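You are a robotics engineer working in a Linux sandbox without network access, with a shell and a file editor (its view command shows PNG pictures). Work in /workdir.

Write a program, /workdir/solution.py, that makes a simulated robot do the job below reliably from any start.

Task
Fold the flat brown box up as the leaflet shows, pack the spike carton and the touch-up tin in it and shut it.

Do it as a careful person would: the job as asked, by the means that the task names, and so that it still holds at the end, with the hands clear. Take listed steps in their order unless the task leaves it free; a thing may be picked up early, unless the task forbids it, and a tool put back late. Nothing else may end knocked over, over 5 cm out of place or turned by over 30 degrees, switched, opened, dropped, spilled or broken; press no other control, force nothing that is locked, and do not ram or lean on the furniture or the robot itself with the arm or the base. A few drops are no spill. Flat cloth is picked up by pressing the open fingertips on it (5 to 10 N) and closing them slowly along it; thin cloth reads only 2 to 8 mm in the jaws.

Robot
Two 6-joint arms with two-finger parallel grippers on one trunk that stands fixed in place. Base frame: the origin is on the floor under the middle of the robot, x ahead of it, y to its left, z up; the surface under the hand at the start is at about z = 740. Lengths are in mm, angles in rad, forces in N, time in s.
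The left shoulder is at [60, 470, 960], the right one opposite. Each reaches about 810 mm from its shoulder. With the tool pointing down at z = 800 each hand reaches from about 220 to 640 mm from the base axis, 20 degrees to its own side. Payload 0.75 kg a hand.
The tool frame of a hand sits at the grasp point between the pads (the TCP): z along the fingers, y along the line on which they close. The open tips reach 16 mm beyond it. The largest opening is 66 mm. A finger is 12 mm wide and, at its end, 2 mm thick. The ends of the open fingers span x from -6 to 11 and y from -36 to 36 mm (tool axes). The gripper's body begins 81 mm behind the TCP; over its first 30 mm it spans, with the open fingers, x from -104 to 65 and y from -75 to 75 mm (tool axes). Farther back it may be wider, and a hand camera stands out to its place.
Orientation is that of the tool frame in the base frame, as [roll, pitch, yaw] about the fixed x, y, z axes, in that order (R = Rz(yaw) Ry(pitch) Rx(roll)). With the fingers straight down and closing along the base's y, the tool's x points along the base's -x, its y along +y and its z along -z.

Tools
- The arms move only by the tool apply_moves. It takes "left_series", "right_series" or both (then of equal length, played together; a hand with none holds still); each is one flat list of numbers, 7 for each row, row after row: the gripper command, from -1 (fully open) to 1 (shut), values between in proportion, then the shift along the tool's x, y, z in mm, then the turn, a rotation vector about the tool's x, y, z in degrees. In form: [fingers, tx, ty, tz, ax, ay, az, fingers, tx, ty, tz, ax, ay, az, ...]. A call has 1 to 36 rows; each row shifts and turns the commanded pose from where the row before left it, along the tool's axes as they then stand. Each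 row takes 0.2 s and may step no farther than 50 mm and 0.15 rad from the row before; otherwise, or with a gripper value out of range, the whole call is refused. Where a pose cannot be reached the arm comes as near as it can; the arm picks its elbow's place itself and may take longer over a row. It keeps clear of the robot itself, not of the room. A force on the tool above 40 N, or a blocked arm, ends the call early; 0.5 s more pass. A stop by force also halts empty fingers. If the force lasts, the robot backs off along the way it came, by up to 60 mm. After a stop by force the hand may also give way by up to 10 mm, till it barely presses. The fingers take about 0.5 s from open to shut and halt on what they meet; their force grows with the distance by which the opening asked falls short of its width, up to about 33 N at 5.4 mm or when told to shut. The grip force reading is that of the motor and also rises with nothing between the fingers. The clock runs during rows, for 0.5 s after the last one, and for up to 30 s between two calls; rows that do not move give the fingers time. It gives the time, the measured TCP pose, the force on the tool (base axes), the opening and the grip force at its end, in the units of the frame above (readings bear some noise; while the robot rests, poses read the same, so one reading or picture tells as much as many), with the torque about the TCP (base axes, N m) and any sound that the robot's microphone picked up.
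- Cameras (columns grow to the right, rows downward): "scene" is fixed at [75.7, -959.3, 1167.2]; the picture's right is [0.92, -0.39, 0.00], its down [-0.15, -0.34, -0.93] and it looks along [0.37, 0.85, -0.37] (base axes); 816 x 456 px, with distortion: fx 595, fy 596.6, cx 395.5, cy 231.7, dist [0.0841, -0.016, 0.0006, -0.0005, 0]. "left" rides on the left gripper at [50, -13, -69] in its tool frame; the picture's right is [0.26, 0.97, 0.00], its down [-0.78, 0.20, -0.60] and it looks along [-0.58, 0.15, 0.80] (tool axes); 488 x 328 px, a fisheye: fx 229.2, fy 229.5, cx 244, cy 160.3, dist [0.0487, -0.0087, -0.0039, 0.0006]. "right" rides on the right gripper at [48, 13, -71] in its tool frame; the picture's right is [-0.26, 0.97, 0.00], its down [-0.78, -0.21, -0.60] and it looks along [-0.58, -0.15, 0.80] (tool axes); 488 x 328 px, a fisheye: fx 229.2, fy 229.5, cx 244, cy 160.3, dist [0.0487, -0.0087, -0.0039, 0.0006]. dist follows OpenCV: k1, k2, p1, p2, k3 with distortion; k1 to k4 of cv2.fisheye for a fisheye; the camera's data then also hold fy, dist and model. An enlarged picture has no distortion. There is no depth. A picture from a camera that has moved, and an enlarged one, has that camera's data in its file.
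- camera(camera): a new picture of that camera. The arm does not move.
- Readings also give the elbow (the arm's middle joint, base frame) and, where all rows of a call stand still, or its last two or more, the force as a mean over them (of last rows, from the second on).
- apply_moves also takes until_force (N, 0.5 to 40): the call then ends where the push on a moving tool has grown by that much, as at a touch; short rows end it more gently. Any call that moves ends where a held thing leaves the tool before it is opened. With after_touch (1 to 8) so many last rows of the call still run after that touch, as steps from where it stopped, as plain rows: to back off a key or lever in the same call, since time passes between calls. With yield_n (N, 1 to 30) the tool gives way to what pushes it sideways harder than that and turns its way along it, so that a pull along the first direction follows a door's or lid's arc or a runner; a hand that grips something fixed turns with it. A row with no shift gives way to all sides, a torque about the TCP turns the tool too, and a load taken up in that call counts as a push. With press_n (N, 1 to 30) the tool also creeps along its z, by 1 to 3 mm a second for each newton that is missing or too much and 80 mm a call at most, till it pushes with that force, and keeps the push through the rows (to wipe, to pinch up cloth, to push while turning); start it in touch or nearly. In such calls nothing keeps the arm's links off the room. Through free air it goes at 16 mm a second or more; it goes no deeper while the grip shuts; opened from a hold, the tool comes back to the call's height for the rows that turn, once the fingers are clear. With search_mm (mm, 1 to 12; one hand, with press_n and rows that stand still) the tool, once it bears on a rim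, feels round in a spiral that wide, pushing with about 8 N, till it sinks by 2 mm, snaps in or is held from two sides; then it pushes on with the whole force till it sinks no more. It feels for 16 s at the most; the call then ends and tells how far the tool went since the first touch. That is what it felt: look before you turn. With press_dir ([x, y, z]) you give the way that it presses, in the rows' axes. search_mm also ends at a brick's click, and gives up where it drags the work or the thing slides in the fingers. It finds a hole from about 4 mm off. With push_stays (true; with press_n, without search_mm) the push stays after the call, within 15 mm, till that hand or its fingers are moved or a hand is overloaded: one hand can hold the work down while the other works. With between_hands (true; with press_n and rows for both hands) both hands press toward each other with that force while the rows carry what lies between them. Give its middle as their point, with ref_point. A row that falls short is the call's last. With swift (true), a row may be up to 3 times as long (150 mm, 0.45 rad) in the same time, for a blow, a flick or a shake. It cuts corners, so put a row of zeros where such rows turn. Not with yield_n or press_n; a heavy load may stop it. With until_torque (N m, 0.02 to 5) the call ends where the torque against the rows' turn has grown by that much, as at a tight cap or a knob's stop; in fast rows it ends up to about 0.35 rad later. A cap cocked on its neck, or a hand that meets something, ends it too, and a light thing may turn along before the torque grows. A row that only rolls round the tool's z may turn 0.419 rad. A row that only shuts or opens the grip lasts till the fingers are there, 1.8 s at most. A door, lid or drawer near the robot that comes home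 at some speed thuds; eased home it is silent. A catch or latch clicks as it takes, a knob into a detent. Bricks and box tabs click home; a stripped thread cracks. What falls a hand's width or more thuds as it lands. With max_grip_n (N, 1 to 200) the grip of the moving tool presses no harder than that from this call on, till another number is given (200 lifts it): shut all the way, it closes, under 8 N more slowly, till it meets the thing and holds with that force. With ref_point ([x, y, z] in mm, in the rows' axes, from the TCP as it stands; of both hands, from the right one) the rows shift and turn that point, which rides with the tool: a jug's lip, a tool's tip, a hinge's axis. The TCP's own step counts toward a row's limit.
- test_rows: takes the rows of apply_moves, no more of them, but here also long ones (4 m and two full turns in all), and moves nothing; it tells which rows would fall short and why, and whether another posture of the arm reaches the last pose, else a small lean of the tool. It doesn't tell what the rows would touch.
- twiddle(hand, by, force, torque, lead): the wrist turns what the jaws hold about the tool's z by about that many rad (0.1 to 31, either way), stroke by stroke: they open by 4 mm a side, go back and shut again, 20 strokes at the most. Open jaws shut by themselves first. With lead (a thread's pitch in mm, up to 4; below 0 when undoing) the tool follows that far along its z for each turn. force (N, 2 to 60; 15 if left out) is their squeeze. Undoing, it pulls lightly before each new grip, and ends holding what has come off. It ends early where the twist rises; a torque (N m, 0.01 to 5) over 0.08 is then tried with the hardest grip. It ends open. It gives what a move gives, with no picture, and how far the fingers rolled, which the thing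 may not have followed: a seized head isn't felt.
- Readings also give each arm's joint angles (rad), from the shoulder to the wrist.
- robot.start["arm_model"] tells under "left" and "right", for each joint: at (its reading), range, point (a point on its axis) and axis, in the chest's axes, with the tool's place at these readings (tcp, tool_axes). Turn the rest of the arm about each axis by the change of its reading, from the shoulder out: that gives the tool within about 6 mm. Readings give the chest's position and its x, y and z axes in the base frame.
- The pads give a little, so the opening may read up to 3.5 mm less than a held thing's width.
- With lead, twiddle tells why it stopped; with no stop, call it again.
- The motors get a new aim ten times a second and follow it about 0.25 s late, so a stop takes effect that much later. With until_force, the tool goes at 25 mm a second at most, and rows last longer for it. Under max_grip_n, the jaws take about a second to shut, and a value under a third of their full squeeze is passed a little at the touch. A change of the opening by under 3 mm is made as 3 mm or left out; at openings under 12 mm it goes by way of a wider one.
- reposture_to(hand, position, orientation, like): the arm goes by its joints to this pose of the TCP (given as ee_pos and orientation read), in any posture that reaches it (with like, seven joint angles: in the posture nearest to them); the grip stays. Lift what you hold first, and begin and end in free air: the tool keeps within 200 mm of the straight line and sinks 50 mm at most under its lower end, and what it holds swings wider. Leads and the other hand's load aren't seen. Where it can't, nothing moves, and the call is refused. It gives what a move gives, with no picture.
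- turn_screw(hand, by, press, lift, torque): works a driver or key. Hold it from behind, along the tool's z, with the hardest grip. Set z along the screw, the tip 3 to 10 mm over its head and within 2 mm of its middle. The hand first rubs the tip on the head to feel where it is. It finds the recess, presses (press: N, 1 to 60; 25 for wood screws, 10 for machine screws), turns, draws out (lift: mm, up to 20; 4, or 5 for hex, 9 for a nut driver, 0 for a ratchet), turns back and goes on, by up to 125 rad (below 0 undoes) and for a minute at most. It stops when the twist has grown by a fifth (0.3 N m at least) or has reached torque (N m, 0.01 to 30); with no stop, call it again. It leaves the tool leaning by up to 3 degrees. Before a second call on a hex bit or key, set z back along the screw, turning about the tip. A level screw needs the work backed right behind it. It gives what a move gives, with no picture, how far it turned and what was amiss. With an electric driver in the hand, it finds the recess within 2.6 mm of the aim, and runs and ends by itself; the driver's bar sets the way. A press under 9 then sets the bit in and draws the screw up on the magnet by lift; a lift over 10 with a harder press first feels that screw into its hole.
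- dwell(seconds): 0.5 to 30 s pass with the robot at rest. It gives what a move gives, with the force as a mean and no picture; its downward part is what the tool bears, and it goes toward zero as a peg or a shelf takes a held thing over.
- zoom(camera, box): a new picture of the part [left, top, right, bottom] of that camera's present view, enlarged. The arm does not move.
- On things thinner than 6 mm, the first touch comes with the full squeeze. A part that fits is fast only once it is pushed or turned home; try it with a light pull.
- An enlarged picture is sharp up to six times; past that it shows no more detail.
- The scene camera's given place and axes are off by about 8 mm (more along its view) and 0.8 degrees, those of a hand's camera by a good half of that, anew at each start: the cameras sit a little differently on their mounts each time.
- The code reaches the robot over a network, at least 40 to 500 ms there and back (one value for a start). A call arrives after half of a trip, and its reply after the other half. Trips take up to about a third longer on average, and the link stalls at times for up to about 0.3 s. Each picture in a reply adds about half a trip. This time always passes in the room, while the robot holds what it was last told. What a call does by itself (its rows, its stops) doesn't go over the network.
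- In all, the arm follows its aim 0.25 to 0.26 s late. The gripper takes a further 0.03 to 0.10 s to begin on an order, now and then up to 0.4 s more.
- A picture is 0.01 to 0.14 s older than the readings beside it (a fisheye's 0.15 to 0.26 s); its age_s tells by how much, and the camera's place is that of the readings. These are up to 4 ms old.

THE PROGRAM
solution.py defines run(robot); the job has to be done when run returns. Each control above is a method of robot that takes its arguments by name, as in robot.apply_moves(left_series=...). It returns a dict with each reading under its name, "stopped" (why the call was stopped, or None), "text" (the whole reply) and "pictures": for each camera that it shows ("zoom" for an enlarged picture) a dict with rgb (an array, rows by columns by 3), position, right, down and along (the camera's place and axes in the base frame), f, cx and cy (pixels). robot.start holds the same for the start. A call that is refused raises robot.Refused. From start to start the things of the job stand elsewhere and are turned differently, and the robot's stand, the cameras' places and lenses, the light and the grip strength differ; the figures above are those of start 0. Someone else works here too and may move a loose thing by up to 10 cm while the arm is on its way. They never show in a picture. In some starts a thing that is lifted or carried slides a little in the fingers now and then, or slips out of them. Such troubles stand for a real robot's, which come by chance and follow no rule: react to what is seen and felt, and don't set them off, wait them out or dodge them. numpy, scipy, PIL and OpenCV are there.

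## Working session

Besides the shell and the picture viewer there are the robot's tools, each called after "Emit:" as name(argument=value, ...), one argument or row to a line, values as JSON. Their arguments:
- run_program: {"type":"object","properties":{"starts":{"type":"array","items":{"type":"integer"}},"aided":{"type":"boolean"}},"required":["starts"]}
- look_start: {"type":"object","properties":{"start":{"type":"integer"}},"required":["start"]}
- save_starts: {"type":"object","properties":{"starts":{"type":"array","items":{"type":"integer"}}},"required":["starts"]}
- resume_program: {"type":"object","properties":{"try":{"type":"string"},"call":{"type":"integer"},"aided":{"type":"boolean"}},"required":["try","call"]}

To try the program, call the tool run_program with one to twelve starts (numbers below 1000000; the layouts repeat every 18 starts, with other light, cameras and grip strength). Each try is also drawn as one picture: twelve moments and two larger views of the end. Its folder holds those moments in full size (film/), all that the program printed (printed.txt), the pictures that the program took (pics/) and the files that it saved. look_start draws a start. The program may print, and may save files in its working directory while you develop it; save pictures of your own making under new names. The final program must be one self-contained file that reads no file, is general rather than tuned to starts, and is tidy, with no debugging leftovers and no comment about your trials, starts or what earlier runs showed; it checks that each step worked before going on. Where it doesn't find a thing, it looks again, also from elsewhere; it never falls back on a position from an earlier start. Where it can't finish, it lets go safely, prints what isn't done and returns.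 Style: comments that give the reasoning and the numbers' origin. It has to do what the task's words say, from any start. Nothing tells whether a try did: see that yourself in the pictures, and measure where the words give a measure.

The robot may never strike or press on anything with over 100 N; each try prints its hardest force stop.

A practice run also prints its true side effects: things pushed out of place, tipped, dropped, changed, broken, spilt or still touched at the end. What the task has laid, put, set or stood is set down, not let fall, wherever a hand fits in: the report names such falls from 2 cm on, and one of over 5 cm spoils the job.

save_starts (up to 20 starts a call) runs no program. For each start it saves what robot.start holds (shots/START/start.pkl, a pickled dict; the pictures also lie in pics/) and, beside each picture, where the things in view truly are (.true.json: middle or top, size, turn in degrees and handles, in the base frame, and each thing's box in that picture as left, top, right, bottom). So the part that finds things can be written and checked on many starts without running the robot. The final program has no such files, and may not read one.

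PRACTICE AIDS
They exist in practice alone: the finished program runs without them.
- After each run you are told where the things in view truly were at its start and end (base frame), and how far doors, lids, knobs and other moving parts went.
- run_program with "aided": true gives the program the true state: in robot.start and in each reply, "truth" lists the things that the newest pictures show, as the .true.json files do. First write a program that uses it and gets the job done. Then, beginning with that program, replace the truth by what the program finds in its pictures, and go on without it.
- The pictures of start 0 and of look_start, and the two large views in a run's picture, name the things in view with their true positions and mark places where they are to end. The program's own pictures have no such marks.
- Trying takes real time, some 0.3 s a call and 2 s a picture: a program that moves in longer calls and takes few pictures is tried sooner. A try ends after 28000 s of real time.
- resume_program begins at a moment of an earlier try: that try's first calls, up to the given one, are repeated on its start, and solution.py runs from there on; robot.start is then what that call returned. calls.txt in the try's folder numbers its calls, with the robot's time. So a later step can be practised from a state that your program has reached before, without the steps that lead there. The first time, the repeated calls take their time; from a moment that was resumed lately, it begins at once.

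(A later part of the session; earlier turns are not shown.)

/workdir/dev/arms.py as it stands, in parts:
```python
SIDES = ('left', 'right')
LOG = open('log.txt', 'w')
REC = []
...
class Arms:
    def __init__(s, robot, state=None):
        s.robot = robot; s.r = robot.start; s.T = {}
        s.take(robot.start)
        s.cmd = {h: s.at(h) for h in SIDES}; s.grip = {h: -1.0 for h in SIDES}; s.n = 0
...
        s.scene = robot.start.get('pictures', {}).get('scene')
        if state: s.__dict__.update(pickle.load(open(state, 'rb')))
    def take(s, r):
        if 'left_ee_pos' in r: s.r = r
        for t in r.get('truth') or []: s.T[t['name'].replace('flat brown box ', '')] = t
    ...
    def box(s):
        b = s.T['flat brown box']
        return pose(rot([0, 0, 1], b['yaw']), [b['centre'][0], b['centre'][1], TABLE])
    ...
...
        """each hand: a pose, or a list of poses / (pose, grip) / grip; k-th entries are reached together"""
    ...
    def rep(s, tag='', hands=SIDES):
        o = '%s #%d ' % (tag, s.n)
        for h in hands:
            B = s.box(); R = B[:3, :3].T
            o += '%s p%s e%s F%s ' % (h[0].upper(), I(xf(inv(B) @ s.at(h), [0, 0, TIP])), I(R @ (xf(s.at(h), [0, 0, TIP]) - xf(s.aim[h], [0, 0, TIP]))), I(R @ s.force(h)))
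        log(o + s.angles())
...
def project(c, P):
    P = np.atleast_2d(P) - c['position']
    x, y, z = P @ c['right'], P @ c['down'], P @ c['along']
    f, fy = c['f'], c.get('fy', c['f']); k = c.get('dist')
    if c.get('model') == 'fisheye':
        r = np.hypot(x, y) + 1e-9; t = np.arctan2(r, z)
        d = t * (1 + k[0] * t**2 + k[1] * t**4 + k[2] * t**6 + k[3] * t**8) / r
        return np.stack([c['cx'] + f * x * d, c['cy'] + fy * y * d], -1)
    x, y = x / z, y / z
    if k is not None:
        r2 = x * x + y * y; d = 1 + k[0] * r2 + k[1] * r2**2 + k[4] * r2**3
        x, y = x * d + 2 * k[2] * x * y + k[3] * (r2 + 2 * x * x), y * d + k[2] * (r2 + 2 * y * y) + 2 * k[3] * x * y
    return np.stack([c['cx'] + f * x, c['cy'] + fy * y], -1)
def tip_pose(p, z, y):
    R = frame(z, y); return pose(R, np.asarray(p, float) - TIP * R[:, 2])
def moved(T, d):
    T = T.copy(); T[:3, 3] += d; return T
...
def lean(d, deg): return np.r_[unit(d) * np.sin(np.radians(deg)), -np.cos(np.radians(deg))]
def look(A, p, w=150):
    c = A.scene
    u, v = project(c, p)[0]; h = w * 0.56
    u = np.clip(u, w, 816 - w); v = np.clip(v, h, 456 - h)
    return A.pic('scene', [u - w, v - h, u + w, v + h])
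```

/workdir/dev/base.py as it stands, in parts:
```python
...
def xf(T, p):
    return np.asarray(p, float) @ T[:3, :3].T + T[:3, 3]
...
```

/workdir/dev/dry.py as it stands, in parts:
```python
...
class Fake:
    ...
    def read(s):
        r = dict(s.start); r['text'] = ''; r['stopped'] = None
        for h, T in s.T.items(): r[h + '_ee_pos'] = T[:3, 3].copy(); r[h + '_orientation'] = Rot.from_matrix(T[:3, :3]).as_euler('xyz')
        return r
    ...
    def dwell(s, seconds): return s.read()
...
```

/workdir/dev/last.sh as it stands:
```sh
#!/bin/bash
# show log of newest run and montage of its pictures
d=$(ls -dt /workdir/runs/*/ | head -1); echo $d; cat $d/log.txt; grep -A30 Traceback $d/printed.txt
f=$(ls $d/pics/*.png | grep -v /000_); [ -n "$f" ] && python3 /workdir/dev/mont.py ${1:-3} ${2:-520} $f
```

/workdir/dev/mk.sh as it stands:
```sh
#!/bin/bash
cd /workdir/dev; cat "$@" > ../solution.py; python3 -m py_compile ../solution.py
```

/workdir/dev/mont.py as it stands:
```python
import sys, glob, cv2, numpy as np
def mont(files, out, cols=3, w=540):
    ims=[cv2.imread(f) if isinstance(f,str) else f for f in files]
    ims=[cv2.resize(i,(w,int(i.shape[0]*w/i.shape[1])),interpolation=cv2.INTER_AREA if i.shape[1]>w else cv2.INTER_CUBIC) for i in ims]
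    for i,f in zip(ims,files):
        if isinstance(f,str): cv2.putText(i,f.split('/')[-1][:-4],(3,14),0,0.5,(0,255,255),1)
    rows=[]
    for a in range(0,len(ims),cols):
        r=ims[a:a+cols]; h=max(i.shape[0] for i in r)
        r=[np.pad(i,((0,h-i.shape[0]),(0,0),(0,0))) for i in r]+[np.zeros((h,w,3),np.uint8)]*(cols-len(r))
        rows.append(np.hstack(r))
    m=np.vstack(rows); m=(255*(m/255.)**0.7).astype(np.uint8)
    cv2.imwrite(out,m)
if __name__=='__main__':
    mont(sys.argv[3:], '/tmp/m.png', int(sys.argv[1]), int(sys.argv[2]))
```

```bash
cd /workdir/dev; ./last.sh 4 390
```

```text
/workdir/runs/014_start3/
hold #4 L p(-10,-173,20) e(0,-1,-1) F(0,1,2) R p(-13,-10,1) e(-3,0,-1) F(3,2,18) box(442,9,741) y-164 t0 
--- 15
down #5 L p(-12,-169,14) e(-2,-1,1) F(6,-10,11) box(442,9,741) y-164 t0 
push #6 L p(-13,-161,14) e(-3,-4,1) F(5,-14,12) box(442,9,741) y-164 t0 
a5 #7 L p(-13,-160,27) e(-3,-5,-7) F(-2,-6,-5) box(442,9,741) y-164 t0 FW=4 IW=2 WT=3 
a10 #8 L p(-12,-155,44) e(-2,-6,-8) F(1,-7,-3) box(442,9,741) y-164 t0 FW=8 IW=8 WT=9 
a15 #9 L p(-12,-146,60) e(-2,-7,-8) F(0,-8,-3) box(442,9,741) y-164 t0 FW=10 IW=14 WT=17 
released #12 L p(-11,-186,84) e(-1,-1,-5) F(-4,5,-3) box(442,9,741) y-164 t0 IW=-1 WT=2 
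--- 22
down #13 L p(-11,-169,14) e(-1,-1,1) F(7,-11,13) box(442,9,741) y-164 t0 IW=-1 WT=2 
push #14 L p(-14,-161,14) e(-4,-4,1) F(7,-14,14) box(442,9,741) y-164 t0 IW=-1 WT=2 
a5 #15 L p(-14,-160,27) e(-4,-5,-7) F(-1,-5,-4) box(442,9,741) y-164 t0 FW=3 IW=2 WT=6 
a10 #16 L p(-13,-155,43) e(-3,-6,-9) F(0,-7,-4) box(442,9,741) y-164 t0 FW=6 IW=8 WT=12 
a15 #17 L p(-13,-146,59) e(-3,-6,-8) F(-1,-7,-2) box(442,9,741) y-164 t0 FW=9 IW=14 WT=20 
a20 #18 L p(-4,-123,76) e(6,4,-6) F(0,0,-5) box(442,9,741) y-164 t0 IW=-2 WT=7 
a22 #19 L p(-4,-117,82) e(6,4,-4) F(4,-5,0) box(442,9,741) y-164 t0 IW=-2 WT=7 
released #22 L p(-11,-186,101) e(-1,-1,-6) F(-4,5,-2) box(442,9,741) y-164 t0 IW=-2 WT=7 
--- 30
down #23 L p(-11,-170,14) e(-1,-2,1) F(7,-12,13) box(442,9,741) y-164 t0 IW=-2 WT=7 
push #24 L p(-14,-160,14) e(-4,-3,1) F(4,-10,9) box(442,9,741) y-164 t0 IW=-2 WT=7 
a5 #25 L p(-11,-156,29) e(-1,-1,-5) F(-2,-3,-5) box(442,9,741) y-164 t0 FW=3 IW=3 WT=13 
a10 #26 L p(-11,-150,45) e(-1,-1,-7) F(-3,-3,-4) box(442,9,741) y-164 t0 FW=8 IW=6 WT=18 
a15 #27 L p(-11,-142,60) e(-1,-2,-8) F(-1,-2,-5) box(442,9,741) y-164 t0 FW=14 IW=9 WT=23 
a20 #28 L p(-10,-129,74) e(0,-2,-7) F(-1,-4,-3) box(442,9,741) y-164 t0 FW=19 IW=12 WT=28 
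a25 #29 L p(-10,-114,86) e(0,-2,-5) F(3,-8,1) box(442,9,741) y-164 t0 FW=30 IW=12 WT=29 
a30 #30 L p(-10,-100,92) e(0,-4,-6) F(3,-8,1) box(442,9,741) y-164 t0 FW=41 IW=11 WT=28 
released #33 L p(-10,-184,112) e(0,1,-7) F(-4,5,-1) box(442,9,741) y-164 t0 FW=14 WT=12 
saved s1 at call 34
```

View /tmp/m.png

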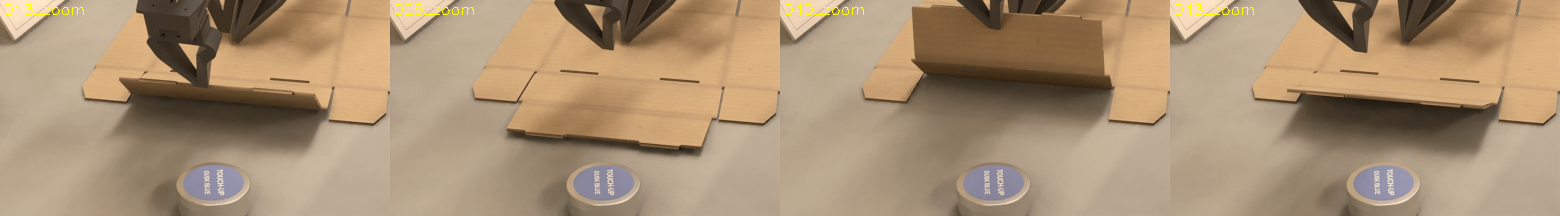

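```bash
cd /workdir/dev; cp ../runs/014_start3/s1.pkl s1.pkl
cat > e10.py <<'E'
def run(robot):
    A = Arms(robot, '/workdir/dev/s1.pkl')
    B = A.box(); Rb = B[:3, :3]; d = np.array([0, 1.])
    H = lambda h: B @ tip_pose([20, 45, h], lean([-0.5, -0.85], 35), [-0.85, 0.5, 0])
    def L(y, h, tilt): return B @ tip_pose([-30, y, h], lean(d, tilt), [0, -1, 0])
    def C(a, r=42):
        t = np.radians(a); return L(-81.5 - r * np.cos(t) - 2 * np.sin(t), 2 + r * np.sin(t), 62)
    A.go(right=[moved(A.aim['right'], [0, 0, 30]), H(30), H(3)], push={'right': [0, 0, 0]}, step=10); A.go(right=H(2), hold=3, push={'right': [0, 0, -20]})
    A.go(left=[(L(-230, 100, 20), 1), L(-230, 60, 62)], swing=True); A.go(left=L(-220, 22, 62), learn=True); A.rep('pre')
    A.go(left=L(-150, 18, 62), step=10); A.rep('under', ['left'])
    A.go(left=[C(40), C(50)], step=8); A.rep('50', ['left']); last = 50
    for top in (60, 90, 120, 140):
        A.go(left=[C(a) for a in np.arange(last, top + 1, 10)], step=8); A.rep('top%d' % top, ['left'])
        look(A, xf(B, [0, -80, 40]), 130)
        last = top - 50
        A.go(left=[C(a) for a in np.arange(top, max(last, 25) - 1, -10)], step=8); A.rep('back', ['left'])
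        last = max(last, 30)
    A.go(left=L(-200, 60, 62)); A.rep('off', [])
    for t in (3, 10, 30):
        A.take(robot.dwell(seconds=t)); A.rep('dwell', [])
E
./mk.sh base.py arms.py e10.py; python3 dry.py 3 /workdir/dev/s1.pkl
```

```text
dry ok
   !! 35 ['']
```

Emit:
resume_program(
  try="014_start3",
  call=34,
  aided=true,
)

```text
start 3: the program ran to its end; ended at 139 s after 22 calls; force stops 3, the hardest at 40 N; side effects: kit box is still touched; picture: runs/015_start3/film.png
truly, at the start (base frame, mm): flat brown box middle [442.0, 9.0, 742.0], turned -164.0 degrees; spike carton middle [620.0, 271.0, 750.0], turned 24.0 degrees; flat brown box inside top [442.0, 8.0, 743.0], turned -164.0 degrees; touch-up tin middle [347.0, 264.0, 750.0], turned 120.0 degrees; flat brown box right side middle [333.0, -23.0, 742.0], turned to -0.0 degrees (shut 90.0, open 0.0); flat brown box right front ear middle [303.0, 81.0, 742.0], turned to -0.0 degrees (shut 90.0, open 0.0); flat brown box right back ear middle [364.0, -126.0, 742.0], turned to -0.0 degrees (shut 90.0, open 0.0); flat brown box inner wall middle [395.0, 170.0, 742.0], turned to 0.0 degrees (shut 90.0, open 0.0); flat brown box wall top middle [403.0, 142.0, 742.0], turned to -0.0 degrees (shut 90.0, open 0.0); flat brown box front wall middle [411.0, 113.0, 742.0], turned to 0.0 degrees (shut 90.0, open 0.0); flat brown box back wall middle [473.0, -94.0, 742.0], turned to -0.1 degrees (shut 90.0, open 0.0); flat brown box right lid wing middle [404.0, -225.0, 741.0], turned to -0.0 degrees (shut 90.0, open 0.0); flat brown box left front ear middle [520.0, 144.0, 742.0], turned to -0.0 degrees (shut 90.0, open 0.0); flat brown box left side middle [551.0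, 41.0, 742.0], turned to -0.0 degrees (shut 90.0, open 0.0); flat brown box lid middle [502.0, -193.0, 741.0], turned to 0.1 degrees (shut 90.0, open 0.0); flat brown box left back ear middle [581.0, -62.0, 742.0], turned to -0.0 degrees (shut 90.0, open 0.0)
truly, at the end (base frame, mm): flat brown box middle [451.0, -60.0, 741.0], turned -170.0 degrees; spike carton middle [620.0, 271.0, 750.0], turned 24.0 degrees; flat brown box inside top [451.0, -61.0, 743.0], turned -170.0 degrees; touch-up tin middle [347.0, 264.0, 750.0], turned 120.0 degrees; flat brown box front wall middle [432.0, 46.0, 749.0], turned to 17.3 degrees (shut 90.0, open 0.0); flat brown box right side middle [340.0, -80.0, 742.0], turned to 0.1 degrees (shut 90.0, open 0.0); flat brown box wall top middle [427.0, 73.0, 759.0], turned to 12.8 degrees (shut 90.0, open 0.0); flat brown box back wall middle [470.0, -166.0, 741.0], turned to -0.0 degrees (shut 90.0, open 0.0); flat brown box inner wall middle [423.0, 98.0, 774.0], turned to 1.3 degrees (shut 90.0, open 0.0); flat brown box left side middle [562.0, -40.0, 742.0], turned to 0.2 degrees (shut 90.0, open 0.0); flat brown box right front ear middle [321.0, 26.0, 742.0], turned to 0.1 degrees (shut 90.0, open 0.0); flat brown box left front ear middle [543.0, 66.0, 742.0], turned to 0.1 degrees (shut 90.0, open 0.0); flat brown box right back ear middle [358.0, -185.0, 742.0], turned to 0.3 degrees (shut 90.0, open 0.0); flat brown box left back ear middle [581.0, -146.0, 742.0], turned to 0.2 degrees (shut 90.0, open 0.0); flat brown box lid middle [488.0, -268.0, 742.0], turned to 0.0 degrees (shut 90.0, open 0.0); flat brown box right lid wing middle [388.0, -289.0, 742.0], turned to 0.0 degrees (shut 90.0, open 0.0)
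truly, parts that move: flat brown box right side turns from 90 (shut) to 0 (open) degrees: -0 at the start, -0 to 0.1 on the way, 0.1 at the end; flat brown box right front ear turns from 90 (shut) to 0 (open) degrees: -0 at the start, -0 to 0.1 on the way, 0.1 at the end; flat brown box right back ear turns from 90 (shut) to 0 (open) degrees: -0 at the start, -0 to 0.3 on the way, 0.3 at the end; flat brown box inner wall turns from 90 (shut) to 0 (open) degrees: 0 at the start, -1.6 to 14.4 on the way, 1.3 at the end; flat brown box wall top turns from 90 (shut) to 0 (open) degrees: -0 at the start, -0 to 28.8 on the way, 12.8 at the end; flat brown box front wall turns from 90 (shut) to 0 (open) degrees: 0 at the start, 0 to 41 on the way, 17.3 at the end; flat brown box back wall turns from 90 (shut) to 0 (open) degrees: -0.1 at the start, -0.1 to 0.2 on the way, -0 at the end; flat brown box right lid wing turns from 90 (shut) to 0 (open) degrees: -0 at the start, -0 to -0 on the way, 0 at the end
```

```bash
cd /workdir/dev; ./last.sh 4 390
```

```text
/workdir/runs/015_start3/
   !! 38 ['stopped in row 2 (left hand): the force on the tool passed its limit at 40 N (the readings are from after the stop); the commanded pose is now the measured one']
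pre #38 L p(-48,-227,25) e(0,0,0) F(1,1,4) R p(10,33,1) e(1,-3,-1) F(4,2,5) box(433,-2,741) y-163 t0 FW=15 WT=12 
   !! 39 ['stopped in row 4 (left hand): the force on the tool passed its limit at 40 N (the readings are from after the stop); the commanded pose is now the measured one']
under #39 L p(-57,-221,24) e(0,0,0) F(0,1,1) box(433,-2,741) y-163 t0 FW=15 WT=12 
   !! 40 ['stopped in row 5 (left hand): the force on the tool passed its limit at 40 N (the readings are from after the stop); the commanded pose is now the measured one']
50 #40 L p(-60,-206,25) e(0,0,0) F(0,1,1) box(433,-2,741) y-163 t0 FW=15 WT=12 
top60 #41 L p(-42,-143,33) e(-3,-5,-5) F(1,-3,-2) box(440,-26,742) y-165 t0 FW=30 IW=4 WT=17 
back #43 L p(-37,-155,26) e(-1,-1,3) F(1,-1,11) box(440,-26,742) y-166 t0 FW=24 IW=3 WT=15 
top90 #44 L p(-38,-134,37) e(-4,-8,-7) F(3,-5,2) box(443,-33,742) y-167 t0 FW=37 IW=2 WT=15 
back #46 L p(-34,-162,25) e(-1,-3,-4) F(-2,1,2) box(443,-34,742) y-167 t0 FW=22 IW=2 WT=14 
top120 #47 L p(-34,-137,33) e(-3,-8,-5) F(2,-5,5) box(448,-55,742) y-169 t0 FW=33 IW=3 WT=16 
back #49 L p(-26,-169,33) e(2,-5,-9) F(-4,3,-6) box(448,-55,742) y-169 t0 FW=21 IW=2 WT=14 
top140 #50 L p(-31,-130,25) e(-3,-7,-4) F(3,-5,4) box(451,-60,742) y-170 t0 FW=33 IW=3 WT=17 
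back #52 L p(-23,-161,36) e(1,-5,-8) F(-3,3,-6) box(451,-60,742) y-170 t0 FW=25 IW=2 WT=14 
off #53 box(451,-60,742) y-170 t0 FW=17 IW=1 WT=13 
dwell #53 box(451,-60,742) y-170 t0 FW=17 IW=1 WT=13 
dwell #53 box(451,-60,742) y-170 t0 FW=17 IW=1 WT=13 
dwell #53 box(451,-60,741) y-170 t0 FW=17 IW=1 WT=13 
```

View /tmp/m.png

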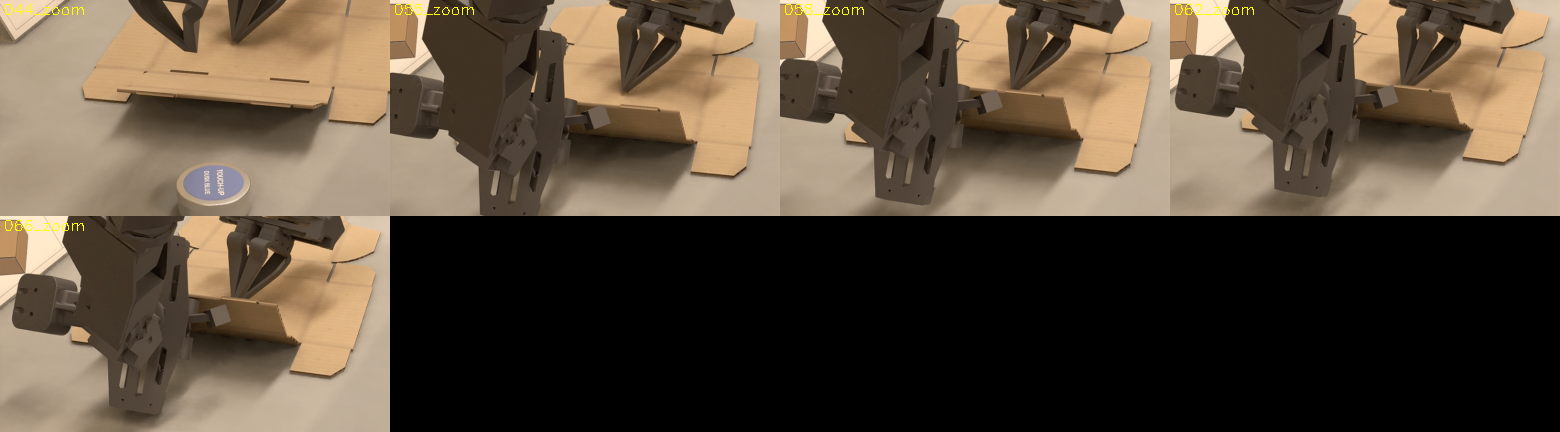

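```bash
cd /workdir/dev
cat > /tmp/g.py <<'E'
exec(open('base.py').read()); exec(open('arms.py').read().replace("open('log.txt', 'w')","None"))
ims=[]
xs=np.arange(850,100,-3.);ys=np.arange(500,-700,-3.)
Y,X=np.meshgrid(ys,xs); P=np.stack([X,Y,X*0+741],-1).reshape(-1,3)
for i in range(18):
    s=pickle.load(open(f'../shots/{i}/start.pkl','rb')); c=s['pictures']['scene']
    uv=project(c,P).reshape(X.shape+(2,)).astype(np.float32); 
    D=P-c['position']; uv[((D@c['along'])/np.linalg.norm(D,axis=1)<0.65).reshape(X.shape)]=-9
    im=cv2.remap(c['rgb'][...,::-1].copy(),uv[...,0],uv[...,1],cv2.INTER_LINEAR)
    for x in range(200,900,200): cv2.line(im,(0,(850-x)//3),(400,(850-x)//3),(255,255,0),1)
    for y in range(-400,500,400): cv2.line(im,((500-y)//3,0),((500-y)//3,250),(255,255,0),1)
    cv2.putText(im,str(i),(3,15),0,0.6,(0,255,255),2); ims.append(im)
from mont import mont
mont(ims,'/tmp/m.png',4,400)
E
PYTHONPATH=. python3 /tmp/g.py
```

```text
Traceback (most recent call last):
  File "/tmp/g.py", line 1, in <module>
    exec(open('base.py').read()); exec(open('arms.py').read().replace("open('log.txt', 'w')","None"))
    ~~~~^^^^^^^^^^^^^^^^^^^^^^^^
  File "<string>", line 1, in <module>
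ModuleNotFoundError: No module named 'cv2'
```

View /tmp/m.png

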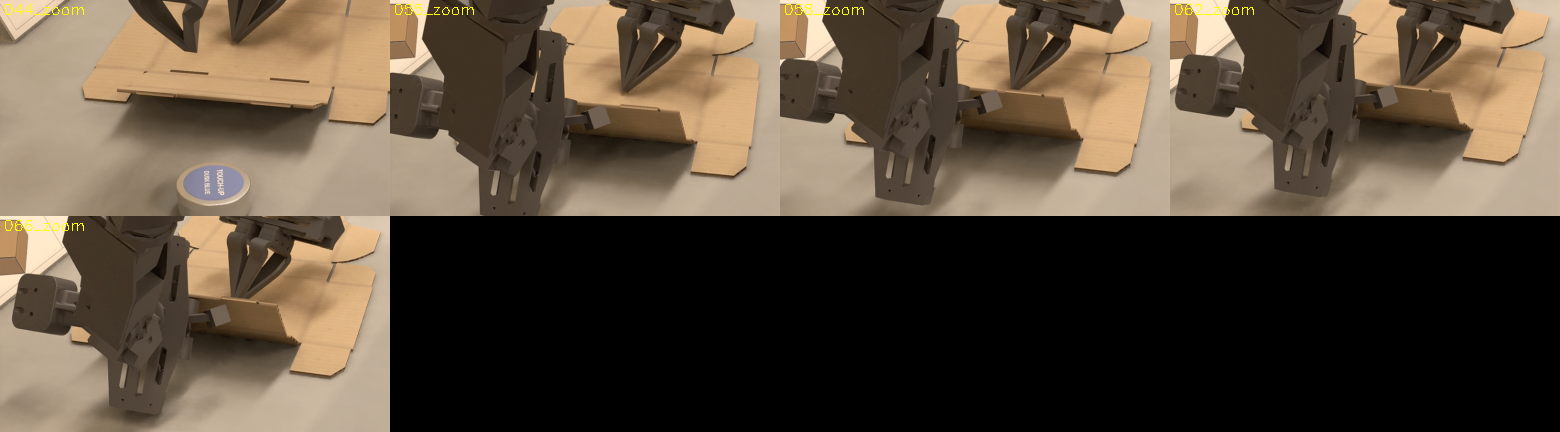

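```bash
cd /workdir; ls; ls dev runs
```

```text
__pycache__
dev
pics
runs
shots
solution.py
start0
dev:
arms.py
base.py
dry.py
e1.py
e10.py
e2.py
e3.py
e4.py
e5.py
e6.py
e7.py
e8.py
e9.py
last.sh
mk.sh
mont.py
s1.pkl

runs:
002_start1
003_start3
004_start7
005_start3
006_start4
007_start4
008_start3
009_start3
010_start3
011_start3
012_start10
013_start3
014_start3
015_start3
```

```bash
cd /workdir/dev; cat base.py arms.py; cat mk.sh last.sh dry.py
```

```text
import numpy as np, cv2, time, pickle
from scipy.spatial.transform import Rotation as Rot, Slerp
np.set_printoptions(precision=1, suppress=True, linewidth=200)
TABLE = 740.0
TIP = 16.0
def unit(v):
    v = np.asarray(v, float); return v / np.linalg.norm(v)
def rot(axis, deg):
    return Rot.from_rotvec(unit(axis) * np.radians(deg)).as_matrix()
def pose(R, p):
    T = np.eye(4); T[:3, :3] = R; T[:3, 3] = p; return T
def inv(T):
    return pose(T[:3, :3].T, -T[:3, :3].T @ T[:3, 3])
def xf(T, p):
    return np.asarray(p, float) @ T[:3, :3].T + T[:3, 3]
def frame(z, y):
    z = unit(z); y = np.asarray(y, float); y = unit(y - z * (y @ z))
    return np.column_stack([np.cross(y, z), y, z])
def rotvec(R):
    return Rot.from_matrix(R).as_rotvec()
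def angle(R):
    return np.degrees(np.linalg.norm(rotvec(R)))
SH = {'left': np.array([60., 470, 960]), 'right': np.array([60., -470, 960])}
UP, FORE, HAND = 305.9, 300.0, 200.0
def ik(side, T):
    """joint angles (waist azimuth, elbow stretch 0..1, forearm roll, wrist pitch, wrist roll) in deg"""
    R = T[:3, :3]; w = T[:3, 3] - HAND * R[:, 2] - SH[side]
    az = np.arctan2(w[1], w[0]); r = np.hypot(w[0], w[1]); d = np.hypot(r, w[2])
    c = np.clip((d * d + FORE**2 - UP**2) / (2 * d * FORE), -1, 1)
    el = np.arctan2(w[2], r) - np.arccos(c)
    fx = np.array([np.cos(el) * np.cos(az), np.cos(el) * np.sin(az), np.sin(el)])
    fy = np.array([-np.sin(az), np.cos(az), 0]); fz = np.cross(fx, fy)
    z = R[:, 2]
    pitch = np.arccos(np.clip(z @ fx, -1, 1)); roll = np.arctan2(z @ fy, -z @ fz)
    ax = np.cos(roll) * fy + np.sin(roll) * fz
    y = R[:, 1]
    spin = np.arctan2(np.cross(ax, y) @ z, ax @ y)
    return np.array([np.degrees(az), d, np.degrees(roll), np.degrees(pitch), np.degrees(spin)])
def fk(side, q):
    """q (deg): azimuth, upper arm elevation, elbow bend, forearm roll, wrist pitch, wrist roll"""
    az, up, bend, roll, pitch, spin = np.radians(q)
    d = lambda e: np.array([np.cos(e) * np.cos(az), np.cos(e) * np.sin(az), np.sin(e)])
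    fx = d(up - bend); fy = np.array([-np.sin(az), np.cos(az), 0]); fz = np.cross(fx, fy)
    ax = np.cos(roll) * fy + np.sin(roll) * fz
    z = np.cos(pitch) * fx + np.sin(pitch) * np.cross(ax, fx)
    y = np.cos(spin) * ax + np.sin(spin) * np.cross(z, ax)
    return pose(np.column_stack([np.cross(y, z), y, z]), SH[side] + UP * d(up) + FORE * fx + HAND * z)
def joints(side, T):
    az, d, roll, pitch, spin = ik(side, T)
    w = T[:3, 3] - HAND * T[:3, 2] - SH[side]
    up = np.arctan2(w[2], np.hypot(w[0], w[1])) + np.arccos(np.clip((d * d + UP**2 - FORE**2) / (2 * d * UP), -1, 1))
    bend = np.pi - np.arccos(np.clip((UP**2 + FORE**2 - d * d) / (2 * UP * FORE), -1, 1))
    return np.array([az, np.degrees(up), np.degrees(bend), roll, pitch, spin])
def jac(side, q, tip=0.0):
    """6x6: mm and rad of the tool per rad of each joint"""
    T = fk(side, q); J = np.zeros((6, 6))
    for i in range(6):
        U = fk(side, q + 0.01 * np.eye(6)[i])
        J[:, i] = np.r_[xf(U, [0, 0, tip]) - xf(T, [0, 0, tip]), rotvec(U[:3, :3] @ T[:3, :3].T)] / np.radians(0.01)
    return J
SIDES = ('left', 'right')
LOG = open('log.txt', 'w')
REC = []
def log(*a):
    print(*a, file=LOG, flush=True)
def between(A, B, s):
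    R = A[:3, :3] @ Rot.from_rotvec(s * rotvec(A[:3, :3].T @ B[:3, :3])).as_matrix()
    return pose(R, A[:3, 3] + s * (B[:3, 3] - A[:3, 3]))
DEAD = np.array([0.15, 0.48, 0.38, 0.2, 0.25, 0.15])
STIFF = np.array([60., 290, 300, 24, 140, 12])
class Arms:
    def __init__(s, robot, state=None):
        s.robot = robot; s.r = robot.start; s.T = {}
        s.take(robot.start)
        s.cmd = {h: s.at(h) for h in SIDES}; s.grip = {h: -1.0 for h in SIDES}; s.n = 0
        s.load = {h: np.zeros(3) for h in SIDES}; s.aim = dict(s.cmd); s.fr = {h: np.zeros(6) for h in SIDES}; s.bias = {h: np.zeros(6) for h in SIDES}
        s.scene = robot.start.get('pictures', {}).get('scene')
        if state: s.__dict__.update(pickle.load(open(state, 'rb')))
    def take(s, r):
        if 'left_ee_pos' in r: s.r = r
        for t in r.get('truth') or []: s.T[t['name'].replace('flat brown box ', '')] = t
    def at(s, h):
        return pose(Rot.from_euler('xyz', s.r[h + '_orientation']).as_matrix(), s.r[h + '_ee_pos'])
    def force(s, h): return np.array(s.r[h + '_ft_force'])
    def box(s):
        b = s.T['flat brown box']
        return pose(rot([0, 0, 1], b['yaw']), [b['centre'][0], b['centre'][1], TABLE])
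    def angles(s):
        b = s.T['flat brown box']
        out = 'box%s y%d t%d ' % (I(b['centre']), b['yaw'], b['tilt'])
        for n, t in sorted(s.T.items()):
            if 'now' in t and abs(t['now']) > 0.7: out += ''.join(w[0] for w in n.split()).upper() + '=%.0f ' % t['now']
        return out
    def go(s, left=None, right=None, step=30.0, turn=7.0, hold=0, learn=(), swing=False, push={}, **kw):
        """each hand: a pose, or a list of poses / (pose, grip) / grip; k-th entries are reached together"""
        way = {}
        for h, w in (('left', left), ('right', right)):
            if w is not None: way[h] = w if isinstance(w, list) else [w]
        K = max(len(w) for w in way.values())
        rows = {h: [] for h in way}; cur = {h: s.aim[h] for h in way}; g = dict(s.grip)
        for k in range(K):
            tgt = {}; n = 1
            for h, w in way.items():
                e = w[k] if k < len(w) else cur[h]
                if isinstance(e, tuple): e, g[h] = e
                elif np.isscalar(e): g[h] = e; e = cur[h]
                tgt[h] = e
                n = max(n, int(np.ceil(np.linalg.norm(e[:3, 3] - cur[h][:3, 3]) / step - 1e-6)), int(np.ceil(angle(cur[h][:3, :3].T @ e[:3, :3]) / turn - 1e-6)))
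            if swing:
                Q = {h: (joints(h, cur[h]), joints(h, tgt[h])) for h in way}
                at = lambda h, t: fk(h, Q[h][0] + t * (Q[h][1] - Q[h][0]))
                for h in way:
                    Ts = [at(h, t) for t in np.linspace(0, 1, 11)]
                    for a, b in zip(Ts, Ts[1:]):
                        n = max(n, int(np.ceil(10 * max(np.linalg.norm(a[:3, 3] - b[:3, 3]) / step, angle(a[:3, :3].T @ b[:3, :3]) / turn))))
            for h in way:
                rows[h] += [(at(h, (i + 1) / n) if swing else between(cur[h], tgt[h], (i + 1) / n), g[h]) for i in range(n)]
                cur[h] = tgt[h]
        for h in way: rows[h] += [rows[h][-1]] * hold
        N = len(next(iter(rows.values())))
        want = {h: np.array(push.get(h, s.load[h]), float) for h in way}
        for a in range(0, N, 36):
            args = {}
            for h in way:
                ser = []; k = a
                for T, gr in rows[h][a:a + 36]:
                    q = joints(h, T)
                    s.fr[h] = np.clip(s.fr[h] + (q - joints(h, s.aim[h])) / 0.1, -1, 1)
                    s.aim[h] = T
                    s.load[h] = s.load[h] + (want[h] - s.load[h]) / (N - k); k += 1
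                    T = fk(h, q + DEAD * s.fr[h] + s.bias[h] + np.degrees(jac(h, q, TIP)[:3].T @ s.load[h] / 1000 / STIFF))
                    D = inv(s.cmd[h]) @ T
                    ser += [float(gr)] + [round(float(v), 4) for v in D[:3, 3]] + [round(float(v), 5) for v in np.degrees(rotvec(D[:3, :3]))]
                    s.cmd[h] = T; s.grip[h] = gr
                args[h + '_series'] = ser
            r = s.robot.apply_moves(**args, **kw); s.take(r); s.n += 1
            extra = [l for l in r['text'].split('\n') if not l.startswith(('t:', 'left_', 'right_', 'chest', 'left joints', 'right joints', 'stops so far'))]
            REC.append((s.n, dict(s.cmd), dict(s.aim), {k: v for k, v in r.items() if k != 'pictures'})); pickle.dump(REC, open('rec.pkl', 'wb'))
            if extra: log('   !!', s.n, extra)
            if r['stopped'] or 'out of reach' in r['text']:
                for h in way: s.aim[h] = s.cmd[h] = s.at(h); s.fr[h] = np.zeros(6); s.load[h] = np.zeros(3)
                if not r['stopped']: raise RuntimeError('reach')
                return r['stopped']
        for h in (way if learn is True else learn):
            s.bias[h] = s.bias[h] - 0.7 * (joints(h, s.at(h)) - joints(h, s.aim[h]))
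    def rep(s, tag='', hands=SIDES):
        o = '%s #%d ' % (tag, s.n)
        for h in hands:
            B = s.box(); R = B[:3, :3].T
            o += '%s p%s e%s F%s ' % (h[0].upper(), I(xf(inv(B) @ s.at(h), [0, 0, TIP])), I(R @ (xf(s.at(h), [0, 0, TIP]) - xf(s.aim[h], [0, 0, TIP]))), I(R @ s.force(h)))
        log(o + s.angles())
    def pic(s, cam, box=None):
        r = s.robot.camera(camera=cam) if box is None else s.robot.zoom(camera=cam, box=[int(v) for v in box])
        s.take(r); s.n += 1
        return r['pictures'][cam if box is None else 'zoom']
    def save(s, name):
        pickle.dump({k: getattr(s, k) for k in 'load cmd aim fr bias grip n scene T'.split()}, open(name + '.pkl', 'wb')); log('saved', name, 'at call', s.n)
def project(c, P):
    P = np.atleast_2d(P) - c['position']
    x, y, z = P @ c['right'], P @ c['down'], P @ c['along']
    f, fy = c['f'], c.get('fy', c['f']); k = c.get('dist')
    if c.get('model') == 'fisheye':
        r = np.hypot(x, y) + 1e-9; t = np.arctan2(r, z)
        d = t * (1 + k[0] * t**2 + k[1] * t**4 + k[2] * t**6 + k[3] * t**8) / r
        return np.stack([c['cx'] + f * x * d, c['cy'] + fy * y * d], -1)
    x, y = x / z, y / z
    if k is not None:
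        r2 = x * x + y * y; d = 1 + k[0] * r2 + k[1] * r2**2 + k[4] * r2**3
        x, y = x * d + 2 * k[2] * x * y + k[3] * (r2 + 2 * x * x), y * d + k[2] * (r2 + 2 * y * y) + 2 * k[3] * x * y
    return np.stack([c['cx'] + f * x, c['cy'] + fy * y], -1)
def tip_pose(p, z, y):
    R = frame(z, y); return pose(R, np.asarray(p, float) - TIP * R[:, 2])
def moved(T, d):
    T = T.copy(); T[:3, 3] += d; return T
def I(v): return '(' + ','.join('%d' % round(x) for x in v) + ')'
def lean(d, deg): return np.r_[unit(d) * np.sin(np.radians(deg)), -np.cos(np.radians(deg))]
def look(A, p, w=150):
    c = A.scene
    u, v = project(c, p)[0]; h = w * 0.56
    u = np.clip(u, w, 816 - w); v = np.clip(v, h, 456 - h)
    return A.pic('scene', [u - w, v - h, u + w, v + h])
#!/bin/bash
cd /workdir/dev; cat "$@" > ../solution.py; python3 -m py_compile ../solution.py
#!/bin/bash
# show log of newest run and montage of its pictures
d=$(ls -dt /workdir/runs/*/ | head -1); echo $d; cat $d/log.txt; grep -A30 Traceback $d/printed.txt
f=$(ls $d/pics/*.png | grep -v /000_); [ -n "$f" ] && python3 /workdir/dev/mont.py ${1:-3} ${2:-520} $f
"""dry run of solution.py on an ideal kinematic robot: python3 dry.py START [state.pkl]"""
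import sys, os, json, pickle, numpy as np
os.makedirs('/tmp/dry', exist_ok=True); os.chdir('/tmp/dry')
G = {}; exec(compile(open('/workdir/solution.py').read(), 'solution.py', 'exec'), G)
from scipy.spatial.transform import Rotation as Rot
class Fake:
    class Refused(Exception): pass
    def __init__(s, i, state):
        s.start = pickle.load(open(f'/workdir/shots/{i}/start.pkl', 'rb')); s.n = 0
        s.start['truth'] = sum((json.load(open(f'/workdir/shots/{i}/pics/000_{c}.true.json'))['things'] for c in ('scene', 'left', 'right')), [])
        s.T = {h: G['pose'](Rot.from_euler('xyz', s.start[h + '_orientation']).as_matrix(), s.start[h + '_ee_pos']) for h in G['SIDES']}
        if state:
            st = pickle.load(open(state, 'rb')); s.T = dict(st['cmd']); s.start['truth'] = list(st['T'].values()); s.start.update(s.read())
    def read(s):
        r = dict(s.start); r['text'] = ''; r['stopped'] = None
        for h, T in s.T.items(): r[h + '_ee_pos'] = T[:3, 3].copy(); r[h + '_orientation'] = Rot.from_matrix(T[:3, :3]).as_euler('xyz')
        return r
    def apply_moves(s, left_series=None, right_series=None, **kw):
        s.n += 1
        for h, ser in (('left', left_series), ('right', right_series)):
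            if ser is None: continue
            bad = None
            for k, row in enumerate(np.reshape(ser, (-1, 7))):
                q0 = G['joints'](h, s.T[h])
                s.T[h] = s.T[h] @ G['pose'](Rot.from_rotvec(np.radians(row[4:])).as_matrix(), row[1:4])
                q = G['joints'](h, s.T[h]); d = G['ik'](h, s.T[h])[1]
                if np.linalg.norm(row[1:4]) > 50 or np.linalg.norm(row[4:]) > 8.59: bad = ('long row', k, row)
                if d > 598 or q[4] < 12 or q[4] > 122 or abs(q[3]) > 170 or abs(q[5]) > 170 or abs(q - q0).max() > 30: bad = ('limit', k, q.round(), round(d))
            if bad: print('call', s.n, h, *bad)
        return s.read()
    def camera(s, camera): return dict(pictures={camera: s.start['pictures'][camera]}, text='')
    def zoom(s, camera, box): return dict(pictures={'zoom': s.start['pictures'][camera]}, text='')
    def dwell(s, seconds): return s.read()
G['run'](Fake(int(sys.argv[1]), sys.argv[2] if len(sys.argv) > 2 else None)); print('dry ok'); print(open('log.txt').readline())
```

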